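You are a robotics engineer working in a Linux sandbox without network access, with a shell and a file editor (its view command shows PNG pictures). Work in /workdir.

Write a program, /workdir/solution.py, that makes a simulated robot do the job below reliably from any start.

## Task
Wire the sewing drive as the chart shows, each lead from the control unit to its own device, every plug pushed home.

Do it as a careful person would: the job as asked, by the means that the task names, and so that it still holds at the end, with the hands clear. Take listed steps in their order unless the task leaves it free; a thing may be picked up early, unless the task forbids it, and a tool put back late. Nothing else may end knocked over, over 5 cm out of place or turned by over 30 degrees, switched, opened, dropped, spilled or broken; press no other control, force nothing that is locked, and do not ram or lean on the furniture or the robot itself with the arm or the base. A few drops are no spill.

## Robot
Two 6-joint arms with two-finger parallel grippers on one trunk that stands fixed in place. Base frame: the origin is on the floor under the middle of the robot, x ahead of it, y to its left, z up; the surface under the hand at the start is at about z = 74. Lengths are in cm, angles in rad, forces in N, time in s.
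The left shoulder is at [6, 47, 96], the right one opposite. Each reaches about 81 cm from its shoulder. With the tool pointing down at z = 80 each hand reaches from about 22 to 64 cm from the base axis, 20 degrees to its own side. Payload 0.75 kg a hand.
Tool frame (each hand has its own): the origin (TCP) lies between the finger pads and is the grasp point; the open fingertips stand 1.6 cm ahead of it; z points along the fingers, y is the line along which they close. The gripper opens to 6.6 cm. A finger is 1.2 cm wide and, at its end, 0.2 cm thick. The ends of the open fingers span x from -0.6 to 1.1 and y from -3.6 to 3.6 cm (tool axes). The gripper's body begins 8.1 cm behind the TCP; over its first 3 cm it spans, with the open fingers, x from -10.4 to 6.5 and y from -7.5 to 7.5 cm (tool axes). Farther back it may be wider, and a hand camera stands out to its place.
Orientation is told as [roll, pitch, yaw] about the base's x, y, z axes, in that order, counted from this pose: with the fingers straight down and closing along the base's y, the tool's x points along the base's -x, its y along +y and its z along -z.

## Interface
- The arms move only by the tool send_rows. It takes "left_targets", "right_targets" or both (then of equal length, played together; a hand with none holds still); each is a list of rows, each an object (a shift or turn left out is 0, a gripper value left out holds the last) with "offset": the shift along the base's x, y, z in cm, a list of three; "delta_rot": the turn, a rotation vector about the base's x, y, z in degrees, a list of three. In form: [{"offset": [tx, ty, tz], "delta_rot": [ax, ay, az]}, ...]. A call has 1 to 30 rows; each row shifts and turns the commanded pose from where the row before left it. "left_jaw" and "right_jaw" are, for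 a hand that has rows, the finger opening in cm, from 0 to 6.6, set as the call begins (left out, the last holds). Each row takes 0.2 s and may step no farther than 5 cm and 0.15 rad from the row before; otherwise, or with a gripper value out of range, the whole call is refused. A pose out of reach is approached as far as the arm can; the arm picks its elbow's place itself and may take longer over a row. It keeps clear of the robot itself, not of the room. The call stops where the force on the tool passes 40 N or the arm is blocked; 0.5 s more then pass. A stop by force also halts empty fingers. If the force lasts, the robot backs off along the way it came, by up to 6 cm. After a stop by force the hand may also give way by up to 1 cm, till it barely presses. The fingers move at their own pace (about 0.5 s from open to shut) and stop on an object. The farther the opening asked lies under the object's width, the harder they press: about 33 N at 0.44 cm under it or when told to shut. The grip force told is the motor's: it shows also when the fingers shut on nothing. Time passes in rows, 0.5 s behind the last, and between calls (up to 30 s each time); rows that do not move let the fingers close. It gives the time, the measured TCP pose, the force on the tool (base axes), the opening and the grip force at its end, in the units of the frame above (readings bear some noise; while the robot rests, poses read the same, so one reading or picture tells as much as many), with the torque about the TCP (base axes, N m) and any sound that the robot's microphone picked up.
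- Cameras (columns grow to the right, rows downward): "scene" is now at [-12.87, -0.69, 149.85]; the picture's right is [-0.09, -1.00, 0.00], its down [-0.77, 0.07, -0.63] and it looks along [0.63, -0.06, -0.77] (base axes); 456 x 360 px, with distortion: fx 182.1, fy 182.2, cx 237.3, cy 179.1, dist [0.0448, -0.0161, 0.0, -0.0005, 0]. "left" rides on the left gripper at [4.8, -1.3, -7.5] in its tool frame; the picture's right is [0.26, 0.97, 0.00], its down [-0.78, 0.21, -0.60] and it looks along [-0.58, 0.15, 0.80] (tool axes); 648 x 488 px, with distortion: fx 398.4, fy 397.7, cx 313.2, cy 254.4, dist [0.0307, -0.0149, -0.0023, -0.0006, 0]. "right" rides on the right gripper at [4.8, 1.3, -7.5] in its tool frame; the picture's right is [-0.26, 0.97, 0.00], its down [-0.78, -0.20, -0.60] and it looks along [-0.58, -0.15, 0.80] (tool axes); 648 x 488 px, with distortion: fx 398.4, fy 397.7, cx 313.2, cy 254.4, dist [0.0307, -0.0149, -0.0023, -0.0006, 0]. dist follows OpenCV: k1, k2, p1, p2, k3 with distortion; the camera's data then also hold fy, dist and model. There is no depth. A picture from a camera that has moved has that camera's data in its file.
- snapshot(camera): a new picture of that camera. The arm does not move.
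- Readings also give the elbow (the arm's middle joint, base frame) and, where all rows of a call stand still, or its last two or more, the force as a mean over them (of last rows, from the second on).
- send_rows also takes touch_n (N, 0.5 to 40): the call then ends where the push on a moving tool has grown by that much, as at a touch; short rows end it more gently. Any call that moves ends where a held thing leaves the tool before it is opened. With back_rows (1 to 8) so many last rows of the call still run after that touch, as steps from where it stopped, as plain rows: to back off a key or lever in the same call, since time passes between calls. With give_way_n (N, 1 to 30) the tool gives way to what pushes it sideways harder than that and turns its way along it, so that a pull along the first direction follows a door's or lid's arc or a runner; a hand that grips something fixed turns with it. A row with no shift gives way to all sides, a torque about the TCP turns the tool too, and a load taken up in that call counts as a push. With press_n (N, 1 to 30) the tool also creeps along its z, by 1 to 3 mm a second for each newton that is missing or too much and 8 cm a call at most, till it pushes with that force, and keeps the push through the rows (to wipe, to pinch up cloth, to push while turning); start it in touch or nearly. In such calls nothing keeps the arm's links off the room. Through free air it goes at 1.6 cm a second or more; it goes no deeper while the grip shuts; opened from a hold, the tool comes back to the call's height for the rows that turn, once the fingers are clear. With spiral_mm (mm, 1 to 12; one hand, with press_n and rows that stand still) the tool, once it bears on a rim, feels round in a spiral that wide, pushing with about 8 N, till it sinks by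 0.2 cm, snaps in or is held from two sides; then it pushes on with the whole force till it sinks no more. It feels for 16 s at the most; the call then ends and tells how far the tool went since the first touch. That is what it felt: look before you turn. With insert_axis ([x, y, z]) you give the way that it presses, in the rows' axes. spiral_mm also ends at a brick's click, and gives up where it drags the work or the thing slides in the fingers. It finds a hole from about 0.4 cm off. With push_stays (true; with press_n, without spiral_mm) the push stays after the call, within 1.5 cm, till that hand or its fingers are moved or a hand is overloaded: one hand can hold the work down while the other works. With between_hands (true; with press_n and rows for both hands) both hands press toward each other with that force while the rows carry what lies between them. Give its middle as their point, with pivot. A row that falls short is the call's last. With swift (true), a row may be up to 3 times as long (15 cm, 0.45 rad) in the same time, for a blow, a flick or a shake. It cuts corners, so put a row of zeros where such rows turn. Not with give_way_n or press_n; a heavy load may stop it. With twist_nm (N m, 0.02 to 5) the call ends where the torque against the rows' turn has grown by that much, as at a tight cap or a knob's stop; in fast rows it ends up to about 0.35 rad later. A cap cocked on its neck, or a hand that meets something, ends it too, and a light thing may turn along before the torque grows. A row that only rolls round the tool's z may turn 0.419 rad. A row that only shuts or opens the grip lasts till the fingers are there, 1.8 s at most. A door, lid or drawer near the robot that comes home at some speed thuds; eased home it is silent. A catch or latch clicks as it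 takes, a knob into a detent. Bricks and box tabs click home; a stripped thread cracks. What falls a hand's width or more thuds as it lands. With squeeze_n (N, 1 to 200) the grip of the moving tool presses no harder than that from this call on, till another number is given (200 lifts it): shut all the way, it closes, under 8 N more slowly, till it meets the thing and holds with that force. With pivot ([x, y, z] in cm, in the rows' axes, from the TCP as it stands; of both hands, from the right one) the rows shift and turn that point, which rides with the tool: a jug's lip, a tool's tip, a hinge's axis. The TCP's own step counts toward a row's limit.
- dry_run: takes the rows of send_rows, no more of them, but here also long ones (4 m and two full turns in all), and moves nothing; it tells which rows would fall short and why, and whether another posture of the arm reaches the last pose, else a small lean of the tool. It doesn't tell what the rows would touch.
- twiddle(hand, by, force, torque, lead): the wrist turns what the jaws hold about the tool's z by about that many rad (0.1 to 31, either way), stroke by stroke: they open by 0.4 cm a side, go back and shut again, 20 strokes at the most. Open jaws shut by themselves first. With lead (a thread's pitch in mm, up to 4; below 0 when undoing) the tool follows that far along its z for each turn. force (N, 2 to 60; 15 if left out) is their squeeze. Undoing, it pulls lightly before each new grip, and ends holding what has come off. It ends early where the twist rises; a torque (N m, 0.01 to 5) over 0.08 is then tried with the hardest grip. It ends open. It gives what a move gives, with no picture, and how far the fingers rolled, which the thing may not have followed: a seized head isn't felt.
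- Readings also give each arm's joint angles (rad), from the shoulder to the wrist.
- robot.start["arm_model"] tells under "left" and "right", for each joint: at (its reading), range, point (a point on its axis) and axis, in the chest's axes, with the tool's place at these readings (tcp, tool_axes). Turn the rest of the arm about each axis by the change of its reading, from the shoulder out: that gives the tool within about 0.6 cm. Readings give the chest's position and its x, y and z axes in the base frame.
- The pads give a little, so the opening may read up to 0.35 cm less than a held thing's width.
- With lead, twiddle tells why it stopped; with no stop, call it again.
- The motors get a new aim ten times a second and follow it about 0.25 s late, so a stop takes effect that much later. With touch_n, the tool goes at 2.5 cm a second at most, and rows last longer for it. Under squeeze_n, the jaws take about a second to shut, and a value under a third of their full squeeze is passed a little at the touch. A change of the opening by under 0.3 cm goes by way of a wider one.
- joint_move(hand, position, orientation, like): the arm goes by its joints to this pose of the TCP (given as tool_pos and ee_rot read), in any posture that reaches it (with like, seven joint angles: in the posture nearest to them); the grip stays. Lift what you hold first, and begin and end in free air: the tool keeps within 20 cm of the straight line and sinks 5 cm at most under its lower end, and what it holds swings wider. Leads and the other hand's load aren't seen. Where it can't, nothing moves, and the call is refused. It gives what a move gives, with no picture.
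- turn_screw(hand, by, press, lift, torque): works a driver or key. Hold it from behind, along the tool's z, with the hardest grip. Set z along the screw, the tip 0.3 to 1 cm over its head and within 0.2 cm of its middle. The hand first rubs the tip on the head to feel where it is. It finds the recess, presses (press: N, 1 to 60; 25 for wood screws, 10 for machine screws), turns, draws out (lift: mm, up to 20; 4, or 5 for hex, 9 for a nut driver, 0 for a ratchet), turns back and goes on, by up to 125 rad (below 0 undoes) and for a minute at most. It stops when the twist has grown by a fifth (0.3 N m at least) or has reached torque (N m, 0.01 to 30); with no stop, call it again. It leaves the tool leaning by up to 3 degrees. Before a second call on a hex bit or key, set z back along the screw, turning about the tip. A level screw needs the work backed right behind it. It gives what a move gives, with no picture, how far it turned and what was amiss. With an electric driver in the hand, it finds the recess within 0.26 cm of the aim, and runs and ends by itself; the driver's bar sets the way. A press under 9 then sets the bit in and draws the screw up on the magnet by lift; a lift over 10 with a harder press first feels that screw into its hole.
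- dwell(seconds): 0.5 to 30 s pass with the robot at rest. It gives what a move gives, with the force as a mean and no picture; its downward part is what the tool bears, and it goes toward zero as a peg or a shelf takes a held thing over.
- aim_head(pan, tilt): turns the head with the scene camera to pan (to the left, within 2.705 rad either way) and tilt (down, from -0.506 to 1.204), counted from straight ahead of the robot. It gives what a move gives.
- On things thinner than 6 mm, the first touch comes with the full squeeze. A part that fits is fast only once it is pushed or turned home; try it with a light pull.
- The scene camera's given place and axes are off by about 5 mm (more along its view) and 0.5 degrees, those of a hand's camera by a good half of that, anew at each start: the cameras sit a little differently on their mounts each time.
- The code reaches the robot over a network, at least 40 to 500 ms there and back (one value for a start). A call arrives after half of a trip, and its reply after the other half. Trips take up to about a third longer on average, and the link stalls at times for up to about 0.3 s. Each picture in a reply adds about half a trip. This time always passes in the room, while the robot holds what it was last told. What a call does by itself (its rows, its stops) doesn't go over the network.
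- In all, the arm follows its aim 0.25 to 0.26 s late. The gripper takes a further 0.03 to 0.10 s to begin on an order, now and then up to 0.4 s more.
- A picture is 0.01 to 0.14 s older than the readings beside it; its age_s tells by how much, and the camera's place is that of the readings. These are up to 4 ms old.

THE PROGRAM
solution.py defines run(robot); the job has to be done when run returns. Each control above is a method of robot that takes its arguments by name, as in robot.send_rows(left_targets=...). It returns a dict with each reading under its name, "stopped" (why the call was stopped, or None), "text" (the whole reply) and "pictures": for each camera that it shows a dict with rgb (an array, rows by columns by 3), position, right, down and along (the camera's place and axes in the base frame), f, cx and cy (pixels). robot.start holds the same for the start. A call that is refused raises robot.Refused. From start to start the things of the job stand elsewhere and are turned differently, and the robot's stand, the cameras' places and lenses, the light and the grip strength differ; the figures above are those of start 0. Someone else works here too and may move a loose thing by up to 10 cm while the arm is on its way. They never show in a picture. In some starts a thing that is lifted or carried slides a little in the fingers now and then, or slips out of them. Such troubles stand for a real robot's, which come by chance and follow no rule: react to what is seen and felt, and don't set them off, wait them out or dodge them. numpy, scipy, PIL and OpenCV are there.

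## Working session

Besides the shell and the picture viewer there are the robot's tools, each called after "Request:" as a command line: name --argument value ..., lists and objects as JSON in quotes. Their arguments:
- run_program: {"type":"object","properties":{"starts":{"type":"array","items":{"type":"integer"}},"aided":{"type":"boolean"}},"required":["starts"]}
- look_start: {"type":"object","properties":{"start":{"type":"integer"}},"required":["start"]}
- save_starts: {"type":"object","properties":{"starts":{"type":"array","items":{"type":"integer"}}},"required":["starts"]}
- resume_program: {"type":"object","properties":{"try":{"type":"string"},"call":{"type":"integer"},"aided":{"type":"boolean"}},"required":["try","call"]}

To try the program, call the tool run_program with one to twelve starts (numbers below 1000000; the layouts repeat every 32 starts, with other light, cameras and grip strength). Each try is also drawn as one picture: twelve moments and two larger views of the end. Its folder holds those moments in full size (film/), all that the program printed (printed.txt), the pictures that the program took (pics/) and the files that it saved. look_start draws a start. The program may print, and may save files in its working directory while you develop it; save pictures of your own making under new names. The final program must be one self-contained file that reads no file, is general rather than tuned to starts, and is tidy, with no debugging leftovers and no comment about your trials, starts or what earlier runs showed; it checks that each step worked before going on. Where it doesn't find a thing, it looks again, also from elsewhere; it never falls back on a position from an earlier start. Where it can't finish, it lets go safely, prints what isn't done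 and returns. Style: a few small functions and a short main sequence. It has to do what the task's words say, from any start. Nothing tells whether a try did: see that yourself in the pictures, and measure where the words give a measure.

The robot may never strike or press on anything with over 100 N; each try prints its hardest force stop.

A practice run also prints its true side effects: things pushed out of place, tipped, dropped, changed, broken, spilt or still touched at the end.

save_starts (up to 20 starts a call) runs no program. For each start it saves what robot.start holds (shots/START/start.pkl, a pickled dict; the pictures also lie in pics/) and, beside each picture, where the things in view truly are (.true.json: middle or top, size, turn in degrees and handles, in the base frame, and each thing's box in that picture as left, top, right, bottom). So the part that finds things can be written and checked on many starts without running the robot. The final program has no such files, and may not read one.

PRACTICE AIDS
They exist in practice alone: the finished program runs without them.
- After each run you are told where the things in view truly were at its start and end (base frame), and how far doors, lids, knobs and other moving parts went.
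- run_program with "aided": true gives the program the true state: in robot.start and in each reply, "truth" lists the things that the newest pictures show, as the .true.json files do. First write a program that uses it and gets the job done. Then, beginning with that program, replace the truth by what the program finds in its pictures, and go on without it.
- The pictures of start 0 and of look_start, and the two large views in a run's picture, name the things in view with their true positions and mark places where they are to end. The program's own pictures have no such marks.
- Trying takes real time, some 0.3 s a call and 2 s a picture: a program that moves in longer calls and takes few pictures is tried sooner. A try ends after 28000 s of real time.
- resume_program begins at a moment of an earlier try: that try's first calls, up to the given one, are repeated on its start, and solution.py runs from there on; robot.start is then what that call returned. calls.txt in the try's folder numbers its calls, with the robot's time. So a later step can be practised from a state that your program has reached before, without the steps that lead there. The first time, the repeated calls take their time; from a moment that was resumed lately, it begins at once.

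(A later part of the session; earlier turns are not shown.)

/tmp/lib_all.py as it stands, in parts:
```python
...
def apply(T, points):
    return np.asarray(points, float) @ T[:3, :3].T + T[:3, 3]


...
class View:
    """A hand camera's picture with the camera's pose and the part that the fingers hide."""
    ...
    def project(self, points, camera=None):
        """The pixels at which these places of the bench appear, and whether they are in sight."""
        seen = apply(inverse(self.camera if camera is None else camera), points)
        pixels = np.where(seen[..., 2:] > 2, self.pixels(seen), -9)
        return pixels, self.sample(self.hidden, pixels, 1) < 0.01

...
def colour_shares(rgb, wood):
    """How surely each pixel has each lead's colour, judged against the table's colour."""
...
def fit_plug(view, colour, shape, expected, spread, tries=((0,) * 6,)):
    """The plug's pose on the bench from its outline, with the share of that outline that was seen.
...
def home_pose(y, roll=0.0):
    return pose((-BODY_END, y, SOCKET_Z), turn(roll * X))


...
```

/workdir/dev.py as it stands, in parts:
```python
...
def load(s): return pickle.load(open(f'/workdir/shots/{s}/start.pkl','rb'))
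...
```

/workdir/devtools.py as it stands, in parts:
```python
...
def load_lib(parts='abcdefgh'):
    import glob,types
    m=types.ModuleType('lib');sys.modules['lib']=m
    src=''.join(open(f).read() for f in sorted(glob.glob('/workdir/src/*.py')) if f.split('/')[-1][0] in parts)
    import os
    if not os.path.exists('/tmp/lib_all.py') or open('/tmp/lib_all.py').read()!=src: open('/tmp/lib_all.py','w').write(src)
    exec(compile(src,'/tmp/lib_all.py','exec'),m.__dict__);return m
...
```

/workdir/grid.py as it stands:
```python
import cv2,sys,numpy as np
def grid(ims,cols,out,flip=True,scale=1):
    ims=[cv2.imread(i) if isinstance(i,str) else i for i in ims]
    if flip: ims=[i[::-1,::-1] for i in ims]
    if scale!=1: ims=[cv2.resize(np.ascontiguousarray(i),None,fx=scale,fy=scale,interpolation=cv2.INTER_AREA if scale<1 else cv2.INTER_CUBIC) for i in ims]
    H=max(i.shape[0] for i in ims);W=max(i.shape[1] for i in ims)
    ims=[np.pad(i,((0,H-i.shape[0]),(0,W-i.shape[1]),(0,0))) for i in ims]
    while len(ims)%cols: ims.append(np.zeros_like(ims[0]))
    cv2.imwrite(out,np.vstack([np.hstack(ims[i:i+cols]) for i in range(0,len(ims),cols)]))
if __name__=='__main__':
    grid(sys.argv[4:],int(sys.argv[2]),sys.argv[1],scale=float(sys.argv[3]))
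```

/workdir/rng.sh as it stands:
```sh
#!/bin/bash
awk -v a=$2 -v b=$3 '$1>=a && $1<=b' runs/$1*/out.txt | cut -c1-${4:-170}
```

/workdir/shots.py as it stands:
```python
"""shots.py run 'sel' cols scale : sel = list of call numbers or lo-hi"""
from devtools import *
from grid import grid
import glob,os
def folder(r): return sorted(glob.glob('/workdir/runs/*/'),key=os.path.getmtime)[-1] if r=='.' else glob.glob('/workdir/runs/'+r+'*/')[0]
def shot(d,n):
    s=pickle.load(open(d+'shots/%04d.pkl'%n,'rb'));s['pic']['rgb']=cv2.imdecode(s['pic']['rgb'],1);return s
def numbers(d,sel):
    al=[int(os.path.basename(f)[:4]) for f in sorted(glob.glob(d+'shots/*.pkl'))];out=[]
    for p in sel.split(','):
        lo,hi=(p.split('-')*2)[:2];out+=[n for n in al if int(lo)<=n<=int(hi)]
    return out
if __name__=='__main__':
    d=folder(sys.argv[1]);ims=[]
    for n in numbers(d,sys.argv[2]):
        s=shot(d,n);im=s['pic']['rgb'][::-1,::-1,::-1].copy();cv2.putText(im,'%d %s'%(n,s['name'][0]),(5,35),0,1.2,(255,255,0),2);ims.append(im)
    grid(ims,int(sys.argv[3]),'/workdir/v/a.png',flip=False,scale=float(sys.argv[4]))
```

```bash
cd /workdir && ./rng.sh 015_start3 649 702 200 | grep -v "  push"; python3 shots.py 015_start3 660-700 4 0.5
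```

```text
649 at rim [-0.02 -0.03 -0.1  -0.06  0.28 -0.08] room 0.63 [-9.8  1.9  3.1]
658    look right True (-1.5 -41.8 8.2 yaw 174) jump [ 0.   -0.01  0.01 -0.05 -0.01 -0.05] rt 1617
658 home fit white -39.50 0.77 [-0.03  0.13 -0.16 -9.96 -1.28 -2.51]
658 HOME white -39.50
658 CHECKPOINT cpu 126
661    look left True (-18.4 38.7 17.4 yaw -179) jump [-0.   -0.05  0.02  0.05  0.02  0.  ] rt 1623
664    look right True (-13.3 -9.6 16.5 yaw 178) jump [ 0.07  0.08  0.04  0.08  0.   -0.03] rt 1629
664    plugs [('y', '(-11.5 -10.0 0.8 yaw 70)', 0.54), ('g', '(-16.0 41.0 0.8 yaw 109)', 0.89), ('g', '(-12.3 42.0 0.8 yaw 109)', 0.86)]
664 JOB right yellow cost 21.6 grasp 13.5 -0.55 pitch 10 back lean -0.0 crossed  from (-11.5 -10.0 0.8 yaw 70) to (-18.0 4.0 0.8 yaw -150)
666    look right False (-11.3 -10.4 5.0 yaw 70) jump [0.03 0.01 0.03 0.   0.05 0.03] rt 1636
666 hover fit 0.23 [ 0.37  0.06 -0.02  0.33 -0.05  8.68] vs truth [-0.31  0.5  -0.9 ] pitch -3.3 yaw -1.7
666 TROUBLE the yellow plug is no longer where it was seen
671    look right True (-11.6 -7.2 18.1 yaw 179) jump [0.03 0.03 0.01 0.03 0.05 0.01] rt 1645
671 CHECKPOINT cpu 132
671    plugs [('y', '(-11.7 -10.2 0.8 yaw 70)', 0.54), ('g', '(-16.0 41.0 0.8 yaw 109)', 0.89), ('g', '(-12.3 42.0 0.8 yaw 109)', 0.86)]
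671 JOB right yellow cost 21.1 grasp 13.0 -0.10 pitch 20 back lean -0.0 crossed  from (-11.7 -10.2 0.8 yaw 70) to (-18.0 4.0 0.8 yaw -150)
673    look right False (-11.7 -9.9 5.0 yaw 71) jump [ 0.02  0.02  0.01 -0.03  0.03  0.08] rt 1656
673 hover fit 0.20 [-0.08 -0.16  0.03  0.79  2.69  5.43] vs truth [ 0.21  0.   -0.68] pitch -3.0 yaw 1.5
673 TROUBLE the yellow plug is no longer where it was seen
678    look right True (-12.3 -10.4 17.9 yaw 178) jump [-0.   -0.03  0.01  0.05  0.1   0.13] rt 1671
678 CHECKPOINT cpu 135
678    plugs [('y', '(-11.7 -10.2 0.8 yaw 70)', 0.52), ('g', '(-16.0 41.0 0.8 yaw 109)', 0.89), ('g', '(-12.3 42.0 0.8 yaw 109)', 0.86)]
678 JOB right yellow cost 25.3 grasp 17.2 0.35 pitch 0  lean -0.0 crossed  from (-11.7 -10.2 0.8 yaw 70) to (-18.0 4.0 0.8 yaw -150)
680    look right False (-11.9 -10.3 4.4 yaw -108) jump [ 0.01  0.   -0.03 -0.04  0.05  0.07] rt 1680
680 hover fit 0.38 [0.16 0.55 0.06 0.94 0.13 3.6 ] vs truth [-0.56  0.14 -0.61] pitch -3.9 yaw 2.4
684 down [ 0.35  0.14  0.34  0.39 -0.44 -0.23]
685 width 1.46
687 TROUBLE the right arm fell short: stopped in row 9 (right hand): the force on the tool passed its limit at 196 N (the readings are from after the stop); the commanded pose is now the measured one
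694    look right True (-12.9 -11.3 17.3 yaw 176) jump [ 0.03 -0.01  0.02  0.03  0.03  0.01] rt 1759
694 CHECKPOINT cpu 138
695 TROUBLE outside the right arm fell short: stopped in row 3 (right hand): the force on the tool passed its limit at 40 N (the readings are from after the stop); the commanded pose is now the measur
695 CHECKPOINT cpu 139
696 TROUBLE outside the right arm fell short: stopped in row 3 (right hand): the force on the tool passed its limit at 40 N (the readings are from after the stop); the commanded pose is now the measur
696 CHECKPOINT cpu 141
697 TROUBLE outside the right arm fell short: stopped in row 3 (right hand): the force on the tool passed its limit at 40 N (the readings are from after the stop); the commanded pose is now the measur
697 CHECKPOINT cpu 142
698 TROUBLE outside the right arm fell short: stopped in row 3 (right hand): the force on the tool passed its limit at 44 N (the readings are from after the stop); the commanded pose is now the measur
698 CHECKPOINT cpu 143
699 TROUBLE outside the right arm fell short: stopped in row 3 (right hand): the force on the tool passed its limit at 48 N (the readings are from after the stop); the commanded pose is now the measur
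699 CHECKPOINT cpu 144
700 TROUBLE outside the right arm fell short: stopped in row 3 (right hand): the force on the tool passed its limit at 48 N (the readings are from after the stop); the commanded pose is now the measur
700 CHECKPOINT cpu 145
701 TROUBLE outside the right arm fell short: stopped in row 3 (right hand): the force on the tool passed its limit at 48 N (the readings are from after the stop); the commanded pose is now the measur
701 CHECKPOINT cpu 146
702 TROUBLE outside the right arm fell short: stopped in row 3 (right hand): the force on the tool passed its limit at 52 N (the readings are from after the stop); the commanded pose is now the measur
702 CHECKPOINT cpu 147
```

View /workdir/v/a.png

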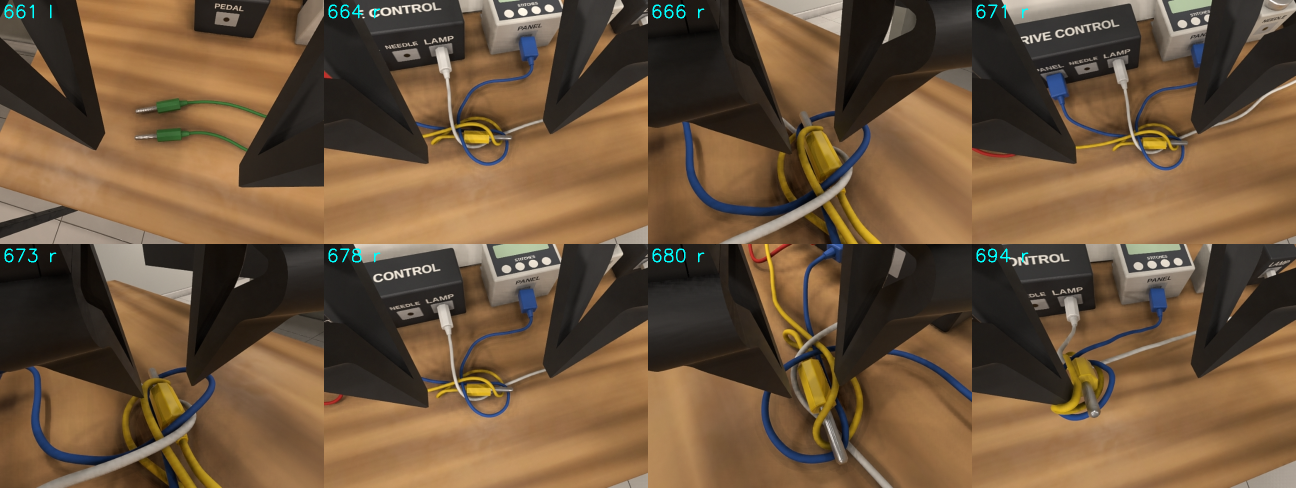

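```bash
cd /workdir && for a in "015_start0 300 311" "015_start4 68 96" "015_start8 52 64" "015_start8 715 727" "015_start5 53 65"; do echo $a; ./rng.sh $a 150 | grep -E "push|rim|hold"; done
```

```text
015_start0 300 311
301 hold fit True 0.91 [ 0.02  0.02 -0.03  0.13  0.94  0.67] vs truth [ 0.11 -0.01 -0.02] pitch 2.4 yaw -1.1 1.40
307 at rim [-0.29 -0.22 -0.04  0.06 -0.01 -0.43] room 0.24 [-7.7 13.9  5.4]
308   push 1.00 [-3.04 -0.16  0.07 -0.18 -0.22 -0.14] [-8.5 13.9  5. ] None False
309   push 1.00 [-2.93 -0.25 -0.05 -0.22  0.08 -0.24] [-11.   13.4   5.4] None False
310   push 4.00 [-2.92 -0.34  0.02 -0.6   0.14  0.13] [-7.7  3.1  4.5] None False
311   push 7.00 [-2.9  -0.34 -0.01 -0.14 -0.14 -0.35] [-14.1  11.7   3.5] None False
015_start4 68 96
69 hold fit True 0.88 [-0.02 -0.01  0.01  0.26 -0.2   0.06] vs truth [ 0.06 -0.03  0.04] pitch 0.2 yaw 0.6 1.93
75 at rim [ 0.03 -0.08  0.06  0.01 -0.2  -0.44] room 0.46 [-10.   11.7   2.3]
76   push 1.00 [-1.3  -0.3  -0.1   0.23  0.12 -0.23] [-15.9  14.7   4.5] None False
77   push 4.00 [-1.3  -0.32 -0.12  0.13  0.29 -0.16] [-9.4  3.7  4.7] None False
78   push 7.00 [-1.29 -0.32 -0.13  0.18  0.23 -0.36] [-18.3  12.9   3.5] None False
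83 hold fit True 0.89 [-0.   -0.01 -0.    0.14 -0.15 -0.07] vs truth [0.04 0.07 0.03] pitch -0.3 yaw 0.0 1.93
89 at rim [ 0.01  0.06  0.03  0.01  0.16 -0.01] room 0.46 [-10.3  10.8   2.2]
90   push 1.00 [-1.06 -0.02 -0.04  0.16  0.03  0.06] [-11.7  12.1   3.8] None False
91   push 1.00 [-0.88 -0.04 -0.08  0.36 -0.08  0.38] [-15.9  15.3   6.1] None False
92   push 4.00 [-0.6  -0.03 -0.06  0.48  0.05 -0.08] [-17.9  15.3   3.2] None False
93   push 4.00 [-0.55 -0.05 -0.05  0.33  0.16  0.08] [-20.8  16.1   4.9] None False
94   push 7.00 [-0.47 -0.04 -0.07  0.53  0.15  0.12] [-23.9  17.5   5.1] None False
95   push 10.00 [-0.3  -0.04 -0.07  0.88 -0.08 -0.05] [-19.8  12.3   1.3] None False
96   push 10.00 [-0.08 -0.05 -0.08  0.73 -0.32 -0.24] [-16.1  10.    2.4] None True
015_start8 52 64
53 hold fit True 0.82 [ 0.04  0.02  0.01 -0.15 -0.49 -0.24] vs truth [0.07 0.04 0.01] pitch -0.5 yaw 0.2 1.90
59 at rim [-0.03 -0.04  0.06 -0.17 -0.04 -0.06] room 0.34 [-10.4  15.1   3.8]
60   push 1.00 [-1.27 -0.2  -0.04 -0.01  0.25 -0.47] [-13.9  16.7   3.8] None False
61   push 1.00 [-1.26 -0.25 -0.07 -0.01  0.49 -0.2 ] [-17.8  19.2   6.1] None False
62   push 4.00 [-1.26 -0.25 -0.08 -0.01  0.49 -0.2 ] [-11.1   7.8   3.6] None False
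63   push 7.00 [-1.25 -0.25 -0.09  0.03  0.49 -0.23] [-16.4  11.9   3.2] None False
015_start8 715 727
716 hold fit False 0.62 [ 0.01  0.01 -0.06  0.34 -2.68  0.52] vs truth [-0.23 -0.01  0.05] pitch -6.5 yaw -0.6 1.90
722 at rim [-0.05 -0.09  0.09 -0.11 -0.05 -0.09] room 0.47 [-9.5 10.7  5.5]
723   push 1.00 [-1.13 -0.19 -0.26  0.16  0.42 -0.15] [-13.9  15.2   6.5] None False
724   push 4.00 [-0.98 -0.09 -0.2   0.16  0.13 -0.03] [-9.6  7.1  3.2] None False
725   push 4.00 [-0.94 -0.1  -0.18  0.16  0.07 -0.14] [-16.5  14.7   6.4] None False
726   push 7.00 [-0.81 -0.09 -0.1   0.31  0.08 -0.09] [-17.8  13.6   5.2] None False
015_start5 53 65
54 hold fit True 0.83 [ 0.02 -0.01  0.    0.13 -0.4   0.4 ] vs truth [-0.1  -0.04  0.02] pitch -1.6 yaw -0.3 1.90
60 at rim [0.01 0.11 0.01 0.34 0.06 0.1 ] room 0.11 [-12.5 -19.3   3.6]
61   push 1.00 [-0.86  0.14  0.05 -0.07  0.11 -0.29] [-7.  -7.   3.7] None False
62   push 1.00 [-0.84  0.15  0.03 -0.07  0.05 -0.29] [-19.  -22.9   9.4] None False
63   push 4.00 [-0.83  0.14  0.03 -0.06  0.05 -0.35] [-19.8 -23.5   6.1] None False
64   push 7.00 [-0.81  0.13  0.02 -0.06  0.05 -0.35] [-14.4 -11.1   4.5] None False
```

```bash
cd /workdir && cat > t16.py <<'E'
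from shots import *
import sys
# history of seated plugs' true x
for r in sys.argv[1:]:
    d=folder(r);hist={}
    for n in numbers(d,'0-5000'):
        s=pickle.load(open(d+'shots/%04d.pkl'%n,'rb'))
        if s['bench'] is None: continue
        B=np.linalg.inv(s['bench'])
        for t in s['truth'] or []:
            if t['name'].endswith('plug'):
                c=(B@np.r_[t['centre'],1])[:3]
                if abs(c[2]-3.2)<0.3 and c[0]>-2.7 and abs(t['tilt']-90)<4:
                    h=hist.setdefault((t['name'][:-5],round(c[1])),[])
                    if not h or abs(h[-1][1]-c[0])>0.05: h.append((n,round(c[0],2)))
    print(r)
    for k in sorted(hist): print('  ',k,' '.join('%d:%.1f'%x for x in hist[k]))
E
python3 t16.py 015_start5 015_start8 015_start1; ./rng.sh 015_start5 603 613 220; ./rng.sh 015_start5 556 564 220
```

```text
015_start5
   ('blue', -20) 314:-1.4
   ('blue', 0) 120:-1.4
   ('green', -30) 1153:-0.5
   ('green', -4) 681:-1.0 751:-1.4 767:-1.5 810:-2.2 952:-1.1 968:-1.4 1010:-1.5 1100:-0.5
   ('red', 4) 86:-1.6
   ('red', 22) 152:-1.6
   ('white', -39) 643:-1.5
   ('white', -8) 613:-1.9
   ('yellow', 8) 395:-1.0 412:-1.3 428:-1.4 444:-1.5 503:-0.5
   ('yellow', 37) 564:-0.7
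015_start8
   ('blue', -20) 189:-1.4 206:-1.6 223:-1.7 427:-1.8 485:-1.9 840:-1.4
   ('blue', 0) 86:-1.5 253:-1.4 713:-1.5
   ('green', -30) 554:-0.5
   ('green', -4) 485:-0.6
   ('red', 4) 754:-1.9 792:-1.6
   ('white', -39) 682:-1.5
   ('white', -9) 821:-1.6
   ('white', -8) 652:-1.6
   ('yellow', 8) 140:-0.5
   ('yellow', 37) 317:-1.7 384:-0.5
015_start1
   ('blue', -20) 265:-1.4 278:-1.5
   ('blue', 0) 71:-1.4
   ('green', -30) 225:-0.6
   ('green', -4) 174:-0.5
   ('red', 4) 134:-1.6
   ('red', 22) 102:-1.5 174:-1.6
   ('white', -40) 330:-1.7
   ('white', -39) 359:-1.6
   ('white', -8) 296:-1.5
   ('yellow', 8) 392:-0.8
   ('yellow', 37) 464:-0.6
603 at rim [ 0.04 -0.03 -0.08  0.26 -0.11 -0.08] room 0.46 [-11.8 -11.    2.4]
604   push 1.00 [-0.62  0.02  0.06 -0.36  0.14 -0.4 ] [-17.5 -13.7   5.6] None False
605   push 1.00 [-0.44  0.02  0.07 -0.59  0.42 -0.45] [-18.5 -12.4   7.3] None False
606   push 4.00 [-0.35  0.05  0.07 -0.76  0.59 -0.58] [-24.2 -18.2   6.2] None False
607   push 7.00 [-0.21  0.03  0.05 -1.04  0.58 -0.63] [-31.3 -20.    7.5] None False
608   push 7.00 [-0.16  0.04  0.05 -1.37  0.8  -0.75] [-31.6 -22.    7.3] None False
609   push 10.00 [-0.1   0.07  0.07 -1.65  0.62 -0.78] [6.7 6.5 3.2] stopped in row 1 (right hand): the force on the tool passed its limit at 40 N (the readings are from after the stop); the commanded pose is now the mea
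613    look right True (-2.9 -8.1 8.4 yaw 179) jump [-0.   -0.    0.02  0.03 -0.    0.05] rt 1336
613 home fit white -8.40 0.90 [-0.25  0.01  0.07  0.88  0.39  0.26]
613 HOME white -8.40
613 CHECKPOINT cpu 96
556   push 7.00 [-0.73 -0.13 -0.07  0.08  0.57 -0.19] [-26.1   5.5   4.8] None False
557   push 7.00 [-0.34 -0.12 -0.07  0.2   0.35 -0.19] [-25.4   5.1   5.5] None False
558   push 7.00 [-0.1  -0.13 -0.07  0.34  0.58 -0.51] [-30.2   6.1   7.2] None False
559   push 7.00 [-0.1  -0.11 -0.07  0.34  0.7  -0.68] [-29.6   6.    7.8] None False
560   push 10.00 [-0.09 -0.08 -0.05  0.42  0.88 -1.36] [-3.1  0.8  4.3] stopped in row 1 (left hand): the force on the tool passed its limit at 40 N (the readings are from after the stop); the commanded pose is now the m
564    look left True (-1.6 37.0 8.4 yaw 179) jump [-0.03  0.03 -0.02  0.02  0.02 -0.03] rt 1222
564 home fit yellow 37.00 0.96 [-0.14 -0.   -0.03  0.5  -0.85 -0.15]
564 HOME yellow 37.00
564 CHECKPOINT cpu 90
```

```bash
cd /workdir && cat seg.py; cat > t17.py <<'E'
from shots import *
import sys
L=load_lib()
KIND={'yellow':'jack','green':'jack','red':'flat','blue':'square','white':'barrel'}
YS={'yellow':(8.4,37),'red':(4.2,22.5),'blue':(0,-20),'green':(-4.2,-30.5),'white':(-8.4,-39.5)}
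rows=[]
for r in sys.argv[1:]:
    d=folder(r)
    for n in numbers(d,'0-5000'):
        s=pickle.load(open(d+'shots/%04d.pkl'%n,'rb'))
        if s['bench'] is None or s['wood'] is None or s['tool'][2,3]<7: continue
        B=np.linalg.inv(s['bench']);v=None
        for t in s['truth'] or []:
            if t['name'].endswith('plug'):
                c=(B@np.r_[t['centre'],1])[:3];col=t['name'][:-5];sh=L.SHAPES[KIND[col]]
                if abs(c[2]-3.2)<0.3 and c[0]>-2.7 and abs(t['tilt']-90)<4:
                    y=min(YS[col],key=lambda y:abs(y-c[1]));home=L.home_pose(y)
                    if v is None:
                        s=shot(d,n);v=L.View(s['pic'],s['camera'],s['mount'],s['opening']);v.shares=L.colour_shares(v.rgb,s['wood'])
                    vis=v.project(L.apply(home,sh.body))[1].mean()
                    e=v.camera[:3,3]-home[:3,3]
                    if vis<0.5 or np.linalg.norm(e)>30: continue
                    tr=c[0]-(sh.tip-1)/2+1.5
                    f=L.fit_plug(v,col,sh,home,(1.0,0.08,0.08,0.3 if sh.round else 0.05,0.05,0.05),[(-o,0,0,0,0,0) for o in (0,0.6)])
                    rows.append((r,n,col,y,tr,*L.gap(f.pose,home),f.score,vis,*e))
pickle.dump(rows,open('homefits.pkl','wb'));print(len(rows))
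E
time python3 t17.py 015_start5 015_start8 015_start1 015_start0 015_start7 015_start6
```

```text
"""seg.py run sel cols scale: picture beside its colour segmentation"""
from shots import *
L=load_lib()
COL={'yellow':(0,255,255),'red':(0,0,255),'green':(0,255,0),'blue':(255,0,0),'white':(255,255,255)}
def view_of(s):
    v=L.View(s['pic'],s['camera'],s['mount'],s['opening']);w=L.wood_colour(v)
    v.wood=s['wood'] if w is None else w
    v.shares=L.colour_shares(v.rgb,v.wood);return v
if __name__=='__main__':
    d=folder(sys.argv[1]);ims=[]
    for n in numbers(d,sys.argv[2]):
        s=shot(d,n);v=view_of(s);im=s['pic']['rgb'][::-1,::-1,::-1].copy();cv2.putText(im,'%d %s'%(n,s['name'][0]),(5,35),0,1.2,(255,255,0),2);ims.append(im)
        m=sum(v.shares[c][...,None]*np.array(COL[c]) for c in COL)+60*v.hidden[...,None];ims.append(np.clip(m,0,255).astype(np.uint8)[::-1,::-1].copy());print(n,v.wood)
    grid(ims,int(sys.argv[3]),'/workdir/v/a.png',flip=False,scale=float(sys.argv[4]))
455
real	1m17.123s
user	1m6.905s
sys	0m8.928s
```

```bash
cd /workdir && cat > t18.py <<'E'
from devtools import *
rows=pickle.load(open('homefits.pkl','rb'))
A=np.array([r[3:] for r in rows],float);col=np.array([r[2] for r in rows])
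y,tr,dx,dy,dz=A[:,:5].T;score,vis=A[:,8],A[:,9];e=A[:,10:13]
err=dx-tr;ok=score>0.4
def st(m): 
    x=err[m];return 'n %3d med %5.2f mad %.2f p5 %5.2f p95 %5.2f min %5.2f max %5.2f'%(len(x),np.median(x),1.48*np.median(abs(x-np.median(x))),*np.percentile(x,[5,95]),x.min(),x.max()) if len(x) else '-'
print('low score',(~ok).sum(),[(r[0],r[1],r[2],r[3],round(r[11],2),round(r[12],2)) for r in rows if r[11]<=0.4][:30])
for c in sorted(set(col)):
    for yy in sorted(set(y[col==c])): print(c,yy,st(ok&(col==c)&(y==yy)))
for lo,hi in ((0.4,.6),(.6,.75),(.75,.85),(.85,1)): print('score',lo,st((score>lo)&(score<=hi)))
for lo,hi in ((0.5,.75),(.75,.95),(.95,1.1)): print('vis',lo,st(ok&(vis>lo)&(vis<=hi)))
sl=-e[:,0]/e[:,2]
for lo,hi in ((-1,.2),(.2,.5),(.5,.8),(.8,1.2),(1.2,5)): print('slope',lo,st(ok&(sl>lo)&(sl<=hi)))
sy=abs(e[:,1])/e[:,2]
for lo,hi in ((0,.2),(.2,.5),(.5,.8),(.8,5)): print('side',lo,st(ok&(sy>lo)&(sy<=hi)))
D=np.linalg.norm(e,axis=1)
for lo,hi in ((0,16),(16,20),(20,25),(25,30)): print('dist',lo,st(ok&(D>lo)&(D<=hi)))
E
python3 t18.py
```

```text
low score 23 [('015_start8', 223, 'blue', -20, np.float64(0.2), np.float64(1.0)), ('015_start8', 317, 'yellow', 37, np.float64(0.39), np.float64(1.0)), ('015_start8', 321, 'yellow', 37, np.float64(0.36), np.float64(1.0)), ('015_start8', 323, 'yellow', 37, np.float64(0.33), np.float64(1.0)), ('015_start8', 327, 'yellow', 37, np.float64(0.38), np.float64(1.0)), ('015_start8', 331, 'yellow', 37, np.float64(0.36), np.float64(1.0)), ('015_start8', 333, 'yellow', 37, np.float64(0.34), np.float64(1.0)), ('015_start8', 337, 'yellow', 37, np.float64(0.35), np.float64(1.0)), ('015_start8', 341, 'yellow', 37, np.float64(0.35), np.float64(1.0)), ('015_start8', 343, 'yellow', 37, np.float64(0.33), np.float64(1.0)), ('015_start8', 347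, 'yellow', 37, np.float64(0.39), np.float64(1.0)), ('015_start8', 351, 'yellow', 37, np.float64(0.36), np.float64(1.0)), ('015_start8', 353, 'yellow', 37, np.float64(0.38), np.float64(1.0)), ('015_start8', 389, 'blue', -20, np.float64(0.19), np.float64(1.0)), ('015_start8', 502, 'blue', -20, np.float64(0.15), np.float64(1.0)), ('015_start8', 764, 'blue', 0, np.float64(0.36), np.float64(1.0)), ('015_start8', 801, 'green', -4.2, np.float64(0.38), np.float64(0.5)), ('015_start0', 376, 'red', 4.2, np.float64(0.27), np.float64(0.75)), ('015_start0', 388, 'red', 4.2, np.float64(0.3), np.float64(0.84)), ('015_start0', 388, 'white', -8.4, np.float64(0.26), np.float64(0.69)), ('015_start0', 392, 'red', 4.2, np.float64(0.22), np.float64(0.57)), ('015_start0', 394, 'red', 4.2, np.float64(0.22), np.float64(0.52)), ('015_start0', 447, 'red', 4.2, np.float64(0.2), np.float64(0.5))]
blue -20.0 n  30 med  0.05 mad 0.05 p5 -0.21 p95  0.13 min -0.35 max  0.14
blue 0.0 n  89 med -0.01 mad 0.07 p5 -0.25 p95  0.06 min -1.08 max  0.11
green -30.5 n  20 med  0.15 mad 0.08 p5  0.07 p95  0.41 min  0.06 max  0.43
green -4.2 n  62 med  0.09 mad 0.12 p5 -0.82 p95  0.40 min -0.88 max  1.04
red 4.2 n  61 med -0.07 mad 0.08 p5 -1.28 p95  0.04 min -1.31 max  0.11
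red 22.5 n  13 med  0.02 mad 0.04 p5 -0.04 p95  0.07 min -0.04 max  0.08
white -39.5 n  20 med  0.08 mad 0.13 p5 -0.02 p95  0.45 min -0.03 max  0.46
white -8.4 n  53 med  0.03 mad 0.06 p5 -0.30 p95  0.13 min -0.89 max  0.21
yellow 8.4 n  70 med  0.04 mad 0.07 p5 -1.30 p95  0.13 min -1.38 max  0.21
yellow 37.0 n  14 med  0.06 mad 0.09 p5 -0.74 p95  0.42 min -2.12 max  0.42
score 0.4 n  47 med  0.04 mad 0.17 p5 -0.20 p95  0.45 min -0.79 max  1.04
score 0.6 n  89 med  0.04 mad 0.10 p5 -0.13 p95  0.38 min -0.89 max  0.45
score 0.75 n 119 med  0.03 mad 0.08 p5 -0.78 p95  0.21 min -2.12 max  0.40
score 0.85 n 177 med  0.01 mad 0.08 p5 -1.26 p95  0.11 min -1.38 max  0.21
vis 0.5 n  46 med  0.03 mad 0.10 p5 -0.13 p95  0.16 min -1.00 max  1.04
vis 0.75 n  41 med  0.03 mad 0.07 p5 -0.11 p95  0.12 min -0.23 max  0.70
vis 0.95 n 325 med  0.03 mad 0.09 p5 -1.13 p95  0.31 min -2.12 max  0.45
slope -1 n  17 med  0.01 mad 0.04 p5 -0.04 p95  0.10 min -0.07 max  0.11
slope 0.2 n  98 med  0.02 mad 0.05 p5 -1.28 p95  0.28 min -1.38 max  1.04
slope 0.5 n 143 med  0.04 mad 0.09 p5 -1.15 p95  0.34 min -2.12 max  0.43
slope 0.8 n  71 med  0.03 mad 0.09 p5 -0.14 p95  0.29 min -0.78 max  0.70
slope 1.2 n 103 med -0.00 mad 0.14 p5 -0.25 p95  0.26 min -1.26 max  0.46
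side 0 n 203 med  0.04 mad 0.08 p5 -1.04 p95  0.34 min -1.38 max  1.04
side 0.2 n 123 med  0.00 mad 0.10 p5 -1.19 p95  0.23 min -2.12 max  0.43
side 0.5 n  54 med  0.03 mad 0.06 p5 -0.13 p95  0.23 min -0.88 max  0.45
side 0.8 n  52 med  0.04 mad 0.12 p5 -0.19 p95  0.33 min -0.33 max  0.46
dist 0 n 141 med  0.01 mad 0.10 p5 -0.79 p95  0.24 min -2.12 max  0.70
dist 16 n  64 med -0.03 mad 0.11 p5 -1.28 p95  0.17 min -1.38 max  0.42
dist 20 n 144 med  0.04 mad 0.06 p5 -0.07 p95  0.40 min -1.37 max  1.04
dist 25 n  83 med  0.04 mad 0.09 p5 -1.19 p95  0.30 min -1.27 max  0.43
```

```bash
cd /workdir && cat >> t18.py <<'E'
print()
for r,er in zip(rows,err):
    if r[11]>0.4 and abs(er)>0.27: print(r[0][-1],r[1],r[2],r[3],'true %.2f got %.2f sc %.2f vis %.2f'%(r[4],r[5],r[11],r[12]),np.array(r[13:16]).round(),end=' | ')
E
python3 t18.py | tail -1 | fold -w 220
```

```text
5 681 green -4.2 true -0.50 got -0.22 sc 0.69 vis 1.00 [-12.   1.   7.] | 5 753 green -4.2 true -0.90 got -0.47 sc 0.68 vis 1.00 [-13.   3.  18.] | 5 769 green -4.2 true -1.00 got -0.62 sc 0.68 vis 1.00 [-13.   3.  18.] 
| 5 812 green -4.2 true -1.70 got -1.33 sc 0.62 vis 1.00 [-13.   3.  18.] | 5 814 green -4.2 true -1.70 got -0.66 sc 0.46 vis 0.75 [-6. -2. 19.] | 5 816 green -4.2 true -1.70 got -1.00 sc 0.49 vis 0.88 [-11.   2.   9.] |
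 5 970 green -4.2 true -0.90 got -0.59 sc 0.62 vis 1.00 [-13.   3.  18.] | 5 1012 green -4.2 true -1.00 got -0.71 sc 0.67 vis 1.00 [-13.   3.  18.] | 5 1130 white -39.5 true 0.02 got 0.48 sc 0.51 vis 0.50 [-16.  13.   9.
] | 8 319 yellow 37 true -1.20 got -0.80 sc 0.43 vis 1.00 [-4. -3. 20.] | 8 329 yellow 37 true -1.20 got -0.78 sc 0.43 vis 1.00 [-4. -3. 20.] | 8 339 yellow 37 true -1.20 got -0.78 sc 0.43 vis 1.00 [-4. -3. 20.] | 8 349 
yellow 37 true -1.20 got -0.80 sc 0.43 vis 1.00 [-4. -3. 20.] | 8 792 green -4.2 true -0.10 got 0.22 sc 0.58 vis 0.69 [-10.   7.  10.] | 8 848 green -4.2 true -0.10 got 0.30 sc 0.76 vis 1.00 [-13.  -1.  19.] | 1 225 gree
n -30.5 true -0.10 got 0.25 sc 0.73 vis 1.00 [-8.  3. 10.] | 1 300 green -30.5 true -0.10 got 0.30 sc 0.79 vis 1.00 [-14.   7.  23.] | 1 334 green -30.5 true -0.10 got 0.30 sc 0.74 vis 1.00 [-12.   7.  23.] | 1 348 green
 -30.5 true -0.10 got 0.33 sc 0.70 vis 1.00 [-16.   9.  24.] | 1 412 white -39.5 true -0.08 got 0.24 sc 0.53 vis 1.00 [-14.   0.  21.] | 7 71 blue 0 true 1.03 got 0.01 sc 0.83 vis 1.00 [-11.  -1.   8.] | 7 131 blue -20 t
rue 0.33 got -0.02 sc 0.86 vis 1.00 [-7.  1. 12.] | 7 193 yellow 8.4 true 1.37 got 0.11 sc 0.90 vis 1.00 [-11.  -2.   8.] | 7 245 yellow 37 true 2.37 got 0.25 sc 0.78 vis 1.00 [-8. -5. 10.] | 7 247 yellow 8.4 true 1.37 g
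ot 0.16 sc 0.91 vis 1.00 [-16.  -6.  23.] | 7 247 blue 0 true 0.92 got -0.12 sc 0.90 vis 1.00 [-16.   2.  23.] | 7 262 yellow 8.4 true 1.37 got 0.15 sc 0.88 vis 1.00 [-15.  -3.  23.] | 7 262 blue 0 true 0.92 got -0.15 sc
 0.90 vis 1.00 [-15.   6.  23.] | 7 264 yellow 8.4 true 1.37 got 0.37 sc 0.93 vis 0.56 [-15.   8.  24.] | 7 274 blue -20 true 0.33 got -0.00 sc 0.98 vis 1.00 [-16.  12.   8.] | 7 295 white -8.4 true 0.81 got -0.08 sc 0.6
5 vis 1.00 [-12.   1.   7.] | 7 297 yellow 8.4 true 1.37 got 0.18 sc 0.87 vis 1.00 [-15.  -2.  24.] | 7 297 blue 0 true 0.92 got -0.16 sc 0.90 vis 1.00 [-15.   7.  24.] | 7 315 yellow 8.4 true 1.37 got 0.22 sc 0.90 vis 1
.00 [-15.  -8.  22.] | 7 342 white -39.5 true -0.37 got 0.07 sc 0.61 vis 1.00 [-11.   5.   7.] | 7 345 yellow 8.4 true 1.37 got 0.10 sc 0.94 vis 1.00 [-11.  -5.  23.] | 7 359 white -39.5 true -0.37 got 0.08 sc 0.56 vis 0
.50 [-15.  13.   9.] | 7 383 white -39.5 true -0.37 got 0.04 sc 0.59 vis 1.00 [-9. 14. 10.] | 7 420 green -4.2 true 0.93 got 0.07 sc 0.76 vis 1.00 [-8. -0. 11.] | 7 420 white -8.4 true 0.70 got 0.10 sc 0.63 vis 1.00 [-8.
  4. 11.] | 7 425 green -4.2 true 0.93 got 0.16 sc 0.81 vis 1.00 [-19.   4.  22.] | 7 441 green -4.2 true 0.93 got 0.15 sc 0.82 vis 1.00 [-19.   3.  22.] | 7 450 green -4.2 true 0.93 got 0.05 sc 0.90 vis 0.50 [-13.   8. 
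 10.] | 7 469 yellow 8.4 true 1.37 got 0.22 sc 0.82 vis 1.00 [-8. -5. 11.] | 7 469 red 4.2 true 1.17 got -0.14 sc 0.90 vis 1.00 [-8. -1. 11.] | 7 469 green -4.2 true 0.93 got 0.14 sc 0.49 vis 0.50 [-8.  7. 11.] | 7 479 y
ellow 8.4 true 1.37 got 0.18 sc 0.93 vis 1.00 [-15.  -6.  25.] | 7 479 red 4.2 true 1.17 got -0.04 sc 0.90 vis 1.00 [-15.  -2.  25.] | 7 479 green -4.2 true 0.93 got 0.08 sc 0.86 vis 1.00 [-15.   7.  25.] | 7 495 yellow 
8.4 true 1.37 got -0.01 sc 0.93 vis 1.00 [-7. -3. 18.] | 7 495 red 4.2 true 1.17 got -0.11 sc 0.93 vis 1.00 [-7.  1. 18.] | 7 499 yellow 8.4 true 1.37 got 0.02 sc 0.86 vis 1.00 [-7.  1. 18.] | 7 499 red 4.2 true 1.17 got
 -0.10 sc 0.97 vis 0.50 [-7.  5. 18.] | 7 506 green -4.2 true 0.93 got 0.10 sc 0.77 vis 1.00 [-14.  -4.  26.] | 7 506 white -8.4 true 0.70 got 0.11 sc 0.77 vis 1.00 [-14.   0.  26.] | 7 517 yellow 8.4 true 1.37 got 0.04 
sc 0.85 vis 1.00 [-7.  1. 17.] | 7 517 red 4.2 true 1.17 got -0.10 sc 0.97 vis 0.50 [-7.  5. 17.] | 7 519 yellow 8.4 true 1.37 got 0.00 sc 0.92 vis 1.00 [-7. -3. 18.] | 7 519 red 4.2 true 1.17 got -0.11 sc 0.93 vis 1.00 
[-7.  1. 18.] | 6 360 green -4.2 true -0.10 got 0.24 sc 0.80 vis 1.00 [-14.   0.  23.] | 
```

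```bash
cd /workdir && python3 - <<'E'
import json,glob
for s in range(16):
    out=[]
    for f in sorted(glob.glob(f'shots/{s}/**/*scene*.true.json',recursive=True)):
        d=json.load(open(f));d=d if isinstance(d,list) else d.get('things',d)
        for t in d:
            if t['name']=='wiring chart': out.append((t['centre'],t['yaw']))
        pl={}
        for t in d:
            if t['name'].endswith('plug'): pl.setdefault(t['name'][0],[]).append('%d,%d/%d'%(t['centre'][0]-out[0][0][0]+17.4,t['centre'][1]-out[0][0][1]-4.5,(t['yaw']+90+180)%360-180))
    print(s,out,' '.join(k+':'+'+'.join(v) for k,v in sorted(pl.items())))
E
python3 - <<'E'
import sys;sys.path.insert(0,'/workdir')
from shots import *
d=folder('015_start7')
for n in numbers(d,'0-80'):
    s=pickle.load(open(d+'shots/%04d.pkl'%n,'rb'));print(n,[(t['centre'],t['yaw']) for t in s['truth'] if 'chart' in t['name']],end=' ')
E
```

```text
0 [([64.9, -11.5, 87.3], -90.0)] b:-5,11/-123+-2,9/-123 g:-19,45/100+-15,46/100 r:-22,-23/116+-18,-21/115 w:-10,0/52+-7,-2/52 y:-11,-29/-98+-7,-30/-98
1 [([64.9, -1.5, 87.3], -90.0)] b:-12,14/-99+-10,14/-96 g:-10,44/73+-6,43/74 r:-16,-8/73+-11,-7/94 w:-15,1/92+-11,2/92 y:-5,-36/-67+-2,-36/-66
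2 [([69.9, -1.5, 87.3], -90.0)] b:-9,13/-68+-5,15/-68 g:-22,40/72+-18,39/72 r:-10,-9/113+-7,-7/113 w:-21,7/103+-17,7/103 y:-9,-38/-95+-6,-39/-95
3 [([64.1, -4.6, 87.3], -88.0)] 5 [] 7 [([64.1, -4.6, 87.3], -88.0)] 9 [([64.1, -4.6, 87.3], -88.0)] 11 [] 13 [] 16 [([64.1, -4.6, 87.3], -88.0)] 18 [([64.1, -4.6, 87.3], -88.0)] 20 [([64.1, -4.6, 87.3], -88.0)] 22 [([64.1, -4.6, 87.3], -88.0)] 24 [([64.1, -4.6, 87.3], -88.0)] 26 [([64.1, -4.6, 87.3], -88.0)] 28 [] 30 [([64.1, -4.6, 87.3], -88.0)] 32 [([64.1, -4.6, 87.3], -88.0)] 35 [([64.1, -4.6, 87.3], -88.0)] 37 [([64.1, -4.6, 87.3], -88.0)] 39 [] 41 [([64.1, -4.6, 87.3], -88.0)] 50 [([64.1, -4.6, 87.3], -88.0)] 53 [([64.1, -4.6, 87.3], -88.0)] 71 [([64.1, -4.6, 87.3], -88.0)] 73 [([64.1, -4.6, 87.3], -88.0)] 75 [([64.1, -4.6, 87.3], -88.0)] 77 [([64.1, -4.6, 87.3], -88.0)] Traceback (most recent call last):
  File "<stdin>", line 10, in <module>
IndexError: list index out of range
```

```bash
cd /workdir && python3 - <<'E'
import json,glob
for s in range(16):
    ch=set();pl={}
    for f in sorted(glob.glob(f'shots/{s}/**/*.true.json',recursive=True)):
        d=json.load(open(f));d=d if isinstance(d,list) else d.get('things',d)
        for t in d:
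            if t['name']=='wiring chart': ch.add((tuple(t['centre']),t['yaw'],t.get('tilt')))
            if t['name'].endswith('plug'): pl.setdefault(t['name'][0],set()).add('%d,%d/%d'%(t['centre'][0],t['centre'][1],(t['yaw']+90+180)%360-180))
    print(s,ch,' '.join(k+':'+'+'.join(sorted(v)) for k,v in sorted(pl.items())))
E
python3 - <<'E'
import sys;sys.path.insert(0,'/workdir')
from shots import *
d=folder('015_start7')
s=pickle.load(open(d+'shots/%04d.pkl'%479,'rb'));print([(t['name'],t['centre'],t['yaw']) for t in s['truth']])
E
grep -E "hold fit|chart" runs/015_start7/out.txt | head -20 | cut -c1-150; grep "look" runs/015_start7/out.txt | head -24 | cut -c1-150
```

```text
0 {((64.9, -11.5, 87.3), -90.0, 0)} b:42,4/-123+45,2/-123 g:28,38/100+31,39/100 r:25,-30/116+28,-28/115 w:37,-7/52+40,-9/52 y:36,-36/-98+39,-37/-98
1 {((64.9, -1.5, 87.3), -90.0, 0)} b:34,17/-99+37,17/-96 g:37,47/73+40,46/74 r:30,-5/73+36,-4/94 w:32,4/92+35,5/92 y:41,-33/-67+45,-33/-66
2 {((69.9, -1.5, 87.3), -90.0, 0)} b:43,16/-68+47,18/-68 g:30,43/72+34,42/72 r:41,-6/113+45,-4/113 w:31,10/103+34,10/103 y:42,-35/-95+46,-36/-95
3 set() b:41,18/-110+44,16/-110 g:36,39/105+39,40/105 r:28,-21/97+32,-21/97 w:28,3/116+32,5/116 y:46,-36/-98+49,-37/-98
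4 {((69.9, 3.5, 87.3), -90.0, 0)} b:39,27/-72+43,28/-72 g:42,56/103+46,57/103 r:41,-1/83+45,-1/79 w:32,8/59+36,6/59 y:45,-35/-68+48,-32/-73
5 {((69.9, -6.5, 87.3), -90.0, 0)} b:45,7/-66+49,8/-66 g:38,45/106+42,46/106 r:38,-10/77+41,-10/74 w:30,-1/112+33,0/112 y:40,-39/-90+44,-39/-91
6 set() b:39,17/-89+43,17/-89 g:28,25/75+32,24/75 r:32,-27/89+36,-27/89 w:38,-2/103+42,-1/103 y:44,-31/-93+48,-31/-92
7 {((64.1, -4.6, 87.3), -88.0, 0)} b:39,25/-65+43,27/-65 g:32,46/85+36,46/85 r:24,-16/118+27,-14/118 w:30,8/99+33,8/95 y:40,-26/-52+43,-24/-52
8 {((69.9, -1.5, 87.3), -90.0, 0)} b:46,14/-90+50,17/-99 g:39,47/100+42,52/110 r:38,-6/83+42,-6/84 w:28,15/106+32,17/106 y:43,-20/-56+46,-18/-56
9 {((64.9, -16.5, 87.3), -90.0, 0)} b:39,8/-77+42,9/-77 g:26,14/126+29,16/126 r:34,-19/67+37,-21/67 w:38,-7/68+42,-8/68 y:41,-39/-64+45,-37/-64
10 set() b:34,12/-85+38,13/-79 g:30,39/109+34,39/111 r:33,-27/101+37,-27/100 w:43,6/55+46,4/55 y:42,-27/-108+46,-29/-108
11 set() b:38,17/-112+41,15/-112 g:33,45/81+37,45/81 r:32,-11/99+35,-10/99 w:41,6/122+44,8/122 y:46,-15/-107+50,-16/-107
12 {((64.9, -6.5, 87.3), -90.0, 0)} b:40,17/-63+44,19/-63 g:32,29/90+36,29/90 r:24,-22/112+28,-21/111 w:31,-5/64+35,-6/64 y:39,-37/-68+42,-35/-68
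13 {((64.9, -1.5, 87.3), -90.0, 0)} b:37,18/-52+40,20/-52 g:28,49/116+31,51/115 r:36,-4/63+40,-6/63 w:33,7/111+36,8/111 y:32,-29/-106+36,-30/-106
14 {((65.1, -10.6, 87.3), -89.0, 0)} b:35,11/-86+39,11/-86 g:25,26/82+29,26/82 r:24,-27/88+28,-27/88 w:32,-3/102+36,-2/102 y:36,-49/-95+40,-49/-95
15 {((64.9, -16.5, 87.3), -90.0, 0)} b:28,0/-107+31,-1/-114 g:33,28/91+39,27/89 r:39,-21/84+41,-21/89 w:33,-7/69+36,-9/69 y:38,-48/-73+42,-47/-78
26 chart [ 4.5   5.17  8.82 17.62 68.68] ['yellow', 'red', 'blue', 'green', 'white']
50 hold fit False 0.95 [ 0.   -0.04  0.01  0.5  -1.35  0.66] vs truth [-0.88 -4.08 -0.05] pitch 3.4 yaw 2.6 1.89
53 hold fit False 0.91 [ 0.03  0.01 -0.01 -0.01  0.01  0.21] vs truth [-1.01 -3.93 -0.09] pitch 0.1 yaw 2.2 1.89
112 hold fit True 0.89 [ 0.06  0.1  -0.22 -0.49  3.49  1.07] vs truth [ 0.8   3.91 -0.06] pitch 1.8 yaw -1.0 1.92
115 hold fit True 0.90 [-0.01 -0.    0.    0.04  0.25 -0.01] vs truth [0.65 3.89 0.1 ] pitch 2.4 yaw -1.0 1.92
142 hold fit True 0.92 [ 0.11  0.06 -0.05  0.16 -0.95  0.77] vs truth [-1.19 -4.03 -0.07] pitch -0.3 yaw 2.4 1.37
145 hold fit True 0.86 [ 0.01 -0.02 -0.    0.17 -0.37  0.1 ] vs truth [-1.09 -3.94 -0.06] pitch -0.6 yaw 1.9 1.37
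168 hold fit True 0.89 [ 0.01 -0.01  0.    0.2  -1.18 -0.5 ] vs truth [-0.99 -3.91 -0.08] pitch -1.2 yaw 1.5 1.36
222 hold fit False 0.78 [ 0.07  0.02  0.05  0.25 -2.79 -0.08] vs truth [-2.11 -3.91 -0.24] pitch -6.5 yaw -0.6 1.35
225 hold fit True 0.82 [-0.   -0.01  0.02  0.16 -0.32 -0.24] vs truth [-2.14 -3.98  0.03] pitch 2.9 yaw 1.9 1.35
274 hold fit False 0.46 [ 0.09  0.02  0.   -0.09  6.26  0.55] vs truth [-0.71 -3.97 -0.03] pitch 13.0 yaw -1.2 1.36
277 hold fit False 0.39 [ 0.   -0.   -0.   -0.04 -0.12  0.04] vs truth [-0.65 -3.9  -0.1 ] pitch 0.6 yaw 1.6 1.36
325 hold fit False 0.77 [ 0.16 -0.01 -0.04 -0.07  6.45  0.4 ] vs truth [-1.59 -3.7   0.06] pitch 12.7 yaw -31.0 1.38
328 hold fit False 0.59 [ 0.01 -0.    0.   -0.08  0.38 -0.13] vs truth [ 0.11 -3.95 -0.1 ] pitch 2.4 yaw -5.9 1.38
359 hold fit True 0.77 [ 0.06  0.05 -0.1  -0.03  0.63  0.22] vs truth [ 1.97  4.01 -0.13] pitch 0.5 yaw -2.2 1.37
362 hold fit True 0.81 [ 0.03 -0.01 -0.03 -0.02 -0.23 -0.03] vs truth [ 1.82  3.86 -0.09] pitch 0.6 yaw -2.2 1.37
396 hold fit True 0.75 [ 0.16  0.02 -0.23 -0.09 -2.58  0.48] vs truth [ 2.83  4.   -0.16] pitch -3.5 yaw -1.7 1.36
399 hold fit True 0.77 [ 0.02 -0.02 -0.04 -0.1   0.95 -0.18] vs truth [ 2.63  3.95 -0.23] pitch -1.9 yaw -2.8 1.36
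450 hold fit True 0.80 [-0.13  0.   -0.09 -0.27 -1.03  0.46] vs truth [-1.15 -3.93  0.01] pitch -0.3 yaw 1.9 1.90
453 hold fit True 0.80 [ 0.01  0.01 -0.02 -0.03 -0.27  0.04] vs truth [-1.11 -3.9   0.03] pitch 1.9 yaw 2.1 1.90
3    look left True (-20.5 6.8 16.6 yaw 148) jump [ 2.18 -5.06 -0.86  1.25 -5.02 -2.97] rt 10
5    look left True (-24.7 10.0 21.4 yaw 164) jump [ 0.06  0.16 -0.07  0.03  0.47 -0.13] rt 16
7    look left True (-13.1 13.3 8.6 yaw 155) jump [ 0.08 -0.12  0.1  -0.12 -0.06 -0.11] rt 20
9    look left True (-16.1 16.9 14.1 yaw -141) jump [-0.24 -0.01  0.04  0.06  0.17  0.13] rt 24
11    look left True (-9.8 30.2 9.6 yaw -178) jump [-0.02  0.03  0.03 -0.02 -0.03  0.01] rt 28
13    look left True (-15.9 37.8 16.0 yaw 124) jump [ 0.06 -0.26  0.02  0.17 -0.2  -0.  ] rt 33
16    look right True (-21.4 -18.0 16.1 yaw -154) jump [ 2.24 -5.1  -0.17 -0.2   0.62 -3.28] rt 43
18    look right True (-25.1 -10.0 21.0 yaw -165) jump [ 0.09 -0.2   0.09  0.13  0.04 -0.14] rt 48
20    look right True (-13.0 -13.1 9.0 yaw -155) jump [ 0.03  0.08 -0.04 -0.03  0.07  0.02] rt 52
22    look right True (-15.5 -17.2 14.1 yaw 141) jump [ 0.31  0.36  0.01 -0.18 -0.11 -0.08] rt 57
24    look right True (-9.9 -29.8 9.5 yaw 178) jump [-0.08  0.   -0.01  0.13 -0.09 -0.03] rt 60
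26    look right True (-15.8 -37.9 16.4 yaw -124) jump [ 0.09 -0.03  0.06  0.02  0.07  0.08] rt 65
28    look right True (-14.8 -44.1 20.4 yaw 178) jump [ 0.04  0.01  0.03  0.12 -0.02 -0.06] rt 68
30    look right True (-14.8 -27.0 20.8 yaw -179) jump [ 0.04  0.01  0.01 -0.01 -0.03  0.01] rt 71
32    look right True (-15.1 -8.8 20.5 yaw 179) jump [ 0.08 -0.    0.05  0.05 -0.03 -0.  ] rt 76
35    look left True (-15.6 3.3 19.3 yaw -179) jump [ 0.13 -0.    0.09 -0.09  0.04  0.02] rt 83
37    look left True (-14.6 21.7 21.6 yaw -179) jump [-0.02  0.01 -0.03  0.09  0.09 -0.11] rt 86
39    look left True (-15.2 38.8 21.2 yaw 179) jump [-0.07 -0.02 -0.02  0.18  0.11 -0.19] rt 90
41    look left False (-5.5 25.3 3.8 yaw 119) jump [ 0.01 -0.05 -0.02 -0.09  0.01  0.15] rt 97
50    look left False (-10.0 -0.2 5.7 yaw 177) jump [ 0.03  0.   -0.01  0.03 -0.04 -0.  ] rt 129
53    look left False (-5.9 0.0 4.4 yaw 179) jump [ 0.03 -0.01 -0.02 -0.02 -0.02  0.03] rt 135
71    look left True (-4.5 0.0 8.0 yaw 179) jump [-0.04  0.03  0.1   0.15  0.15  0.04] rt 157
73    look left True (-9.2 19.8 18.8 yaw 179) jump [-0.04 -0.    0.01  0.01  0.1  -0.09] rt 162
75    look left True (-21.6 -3.0 17.2 yaw 179) jump [-0.01  0.01 -0.02  0.08  0.05  0.  ] rt 172Traceback (most recent call last):
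  File "<stdin>", line 4, in <module>
KeyError: 'yaw'
```

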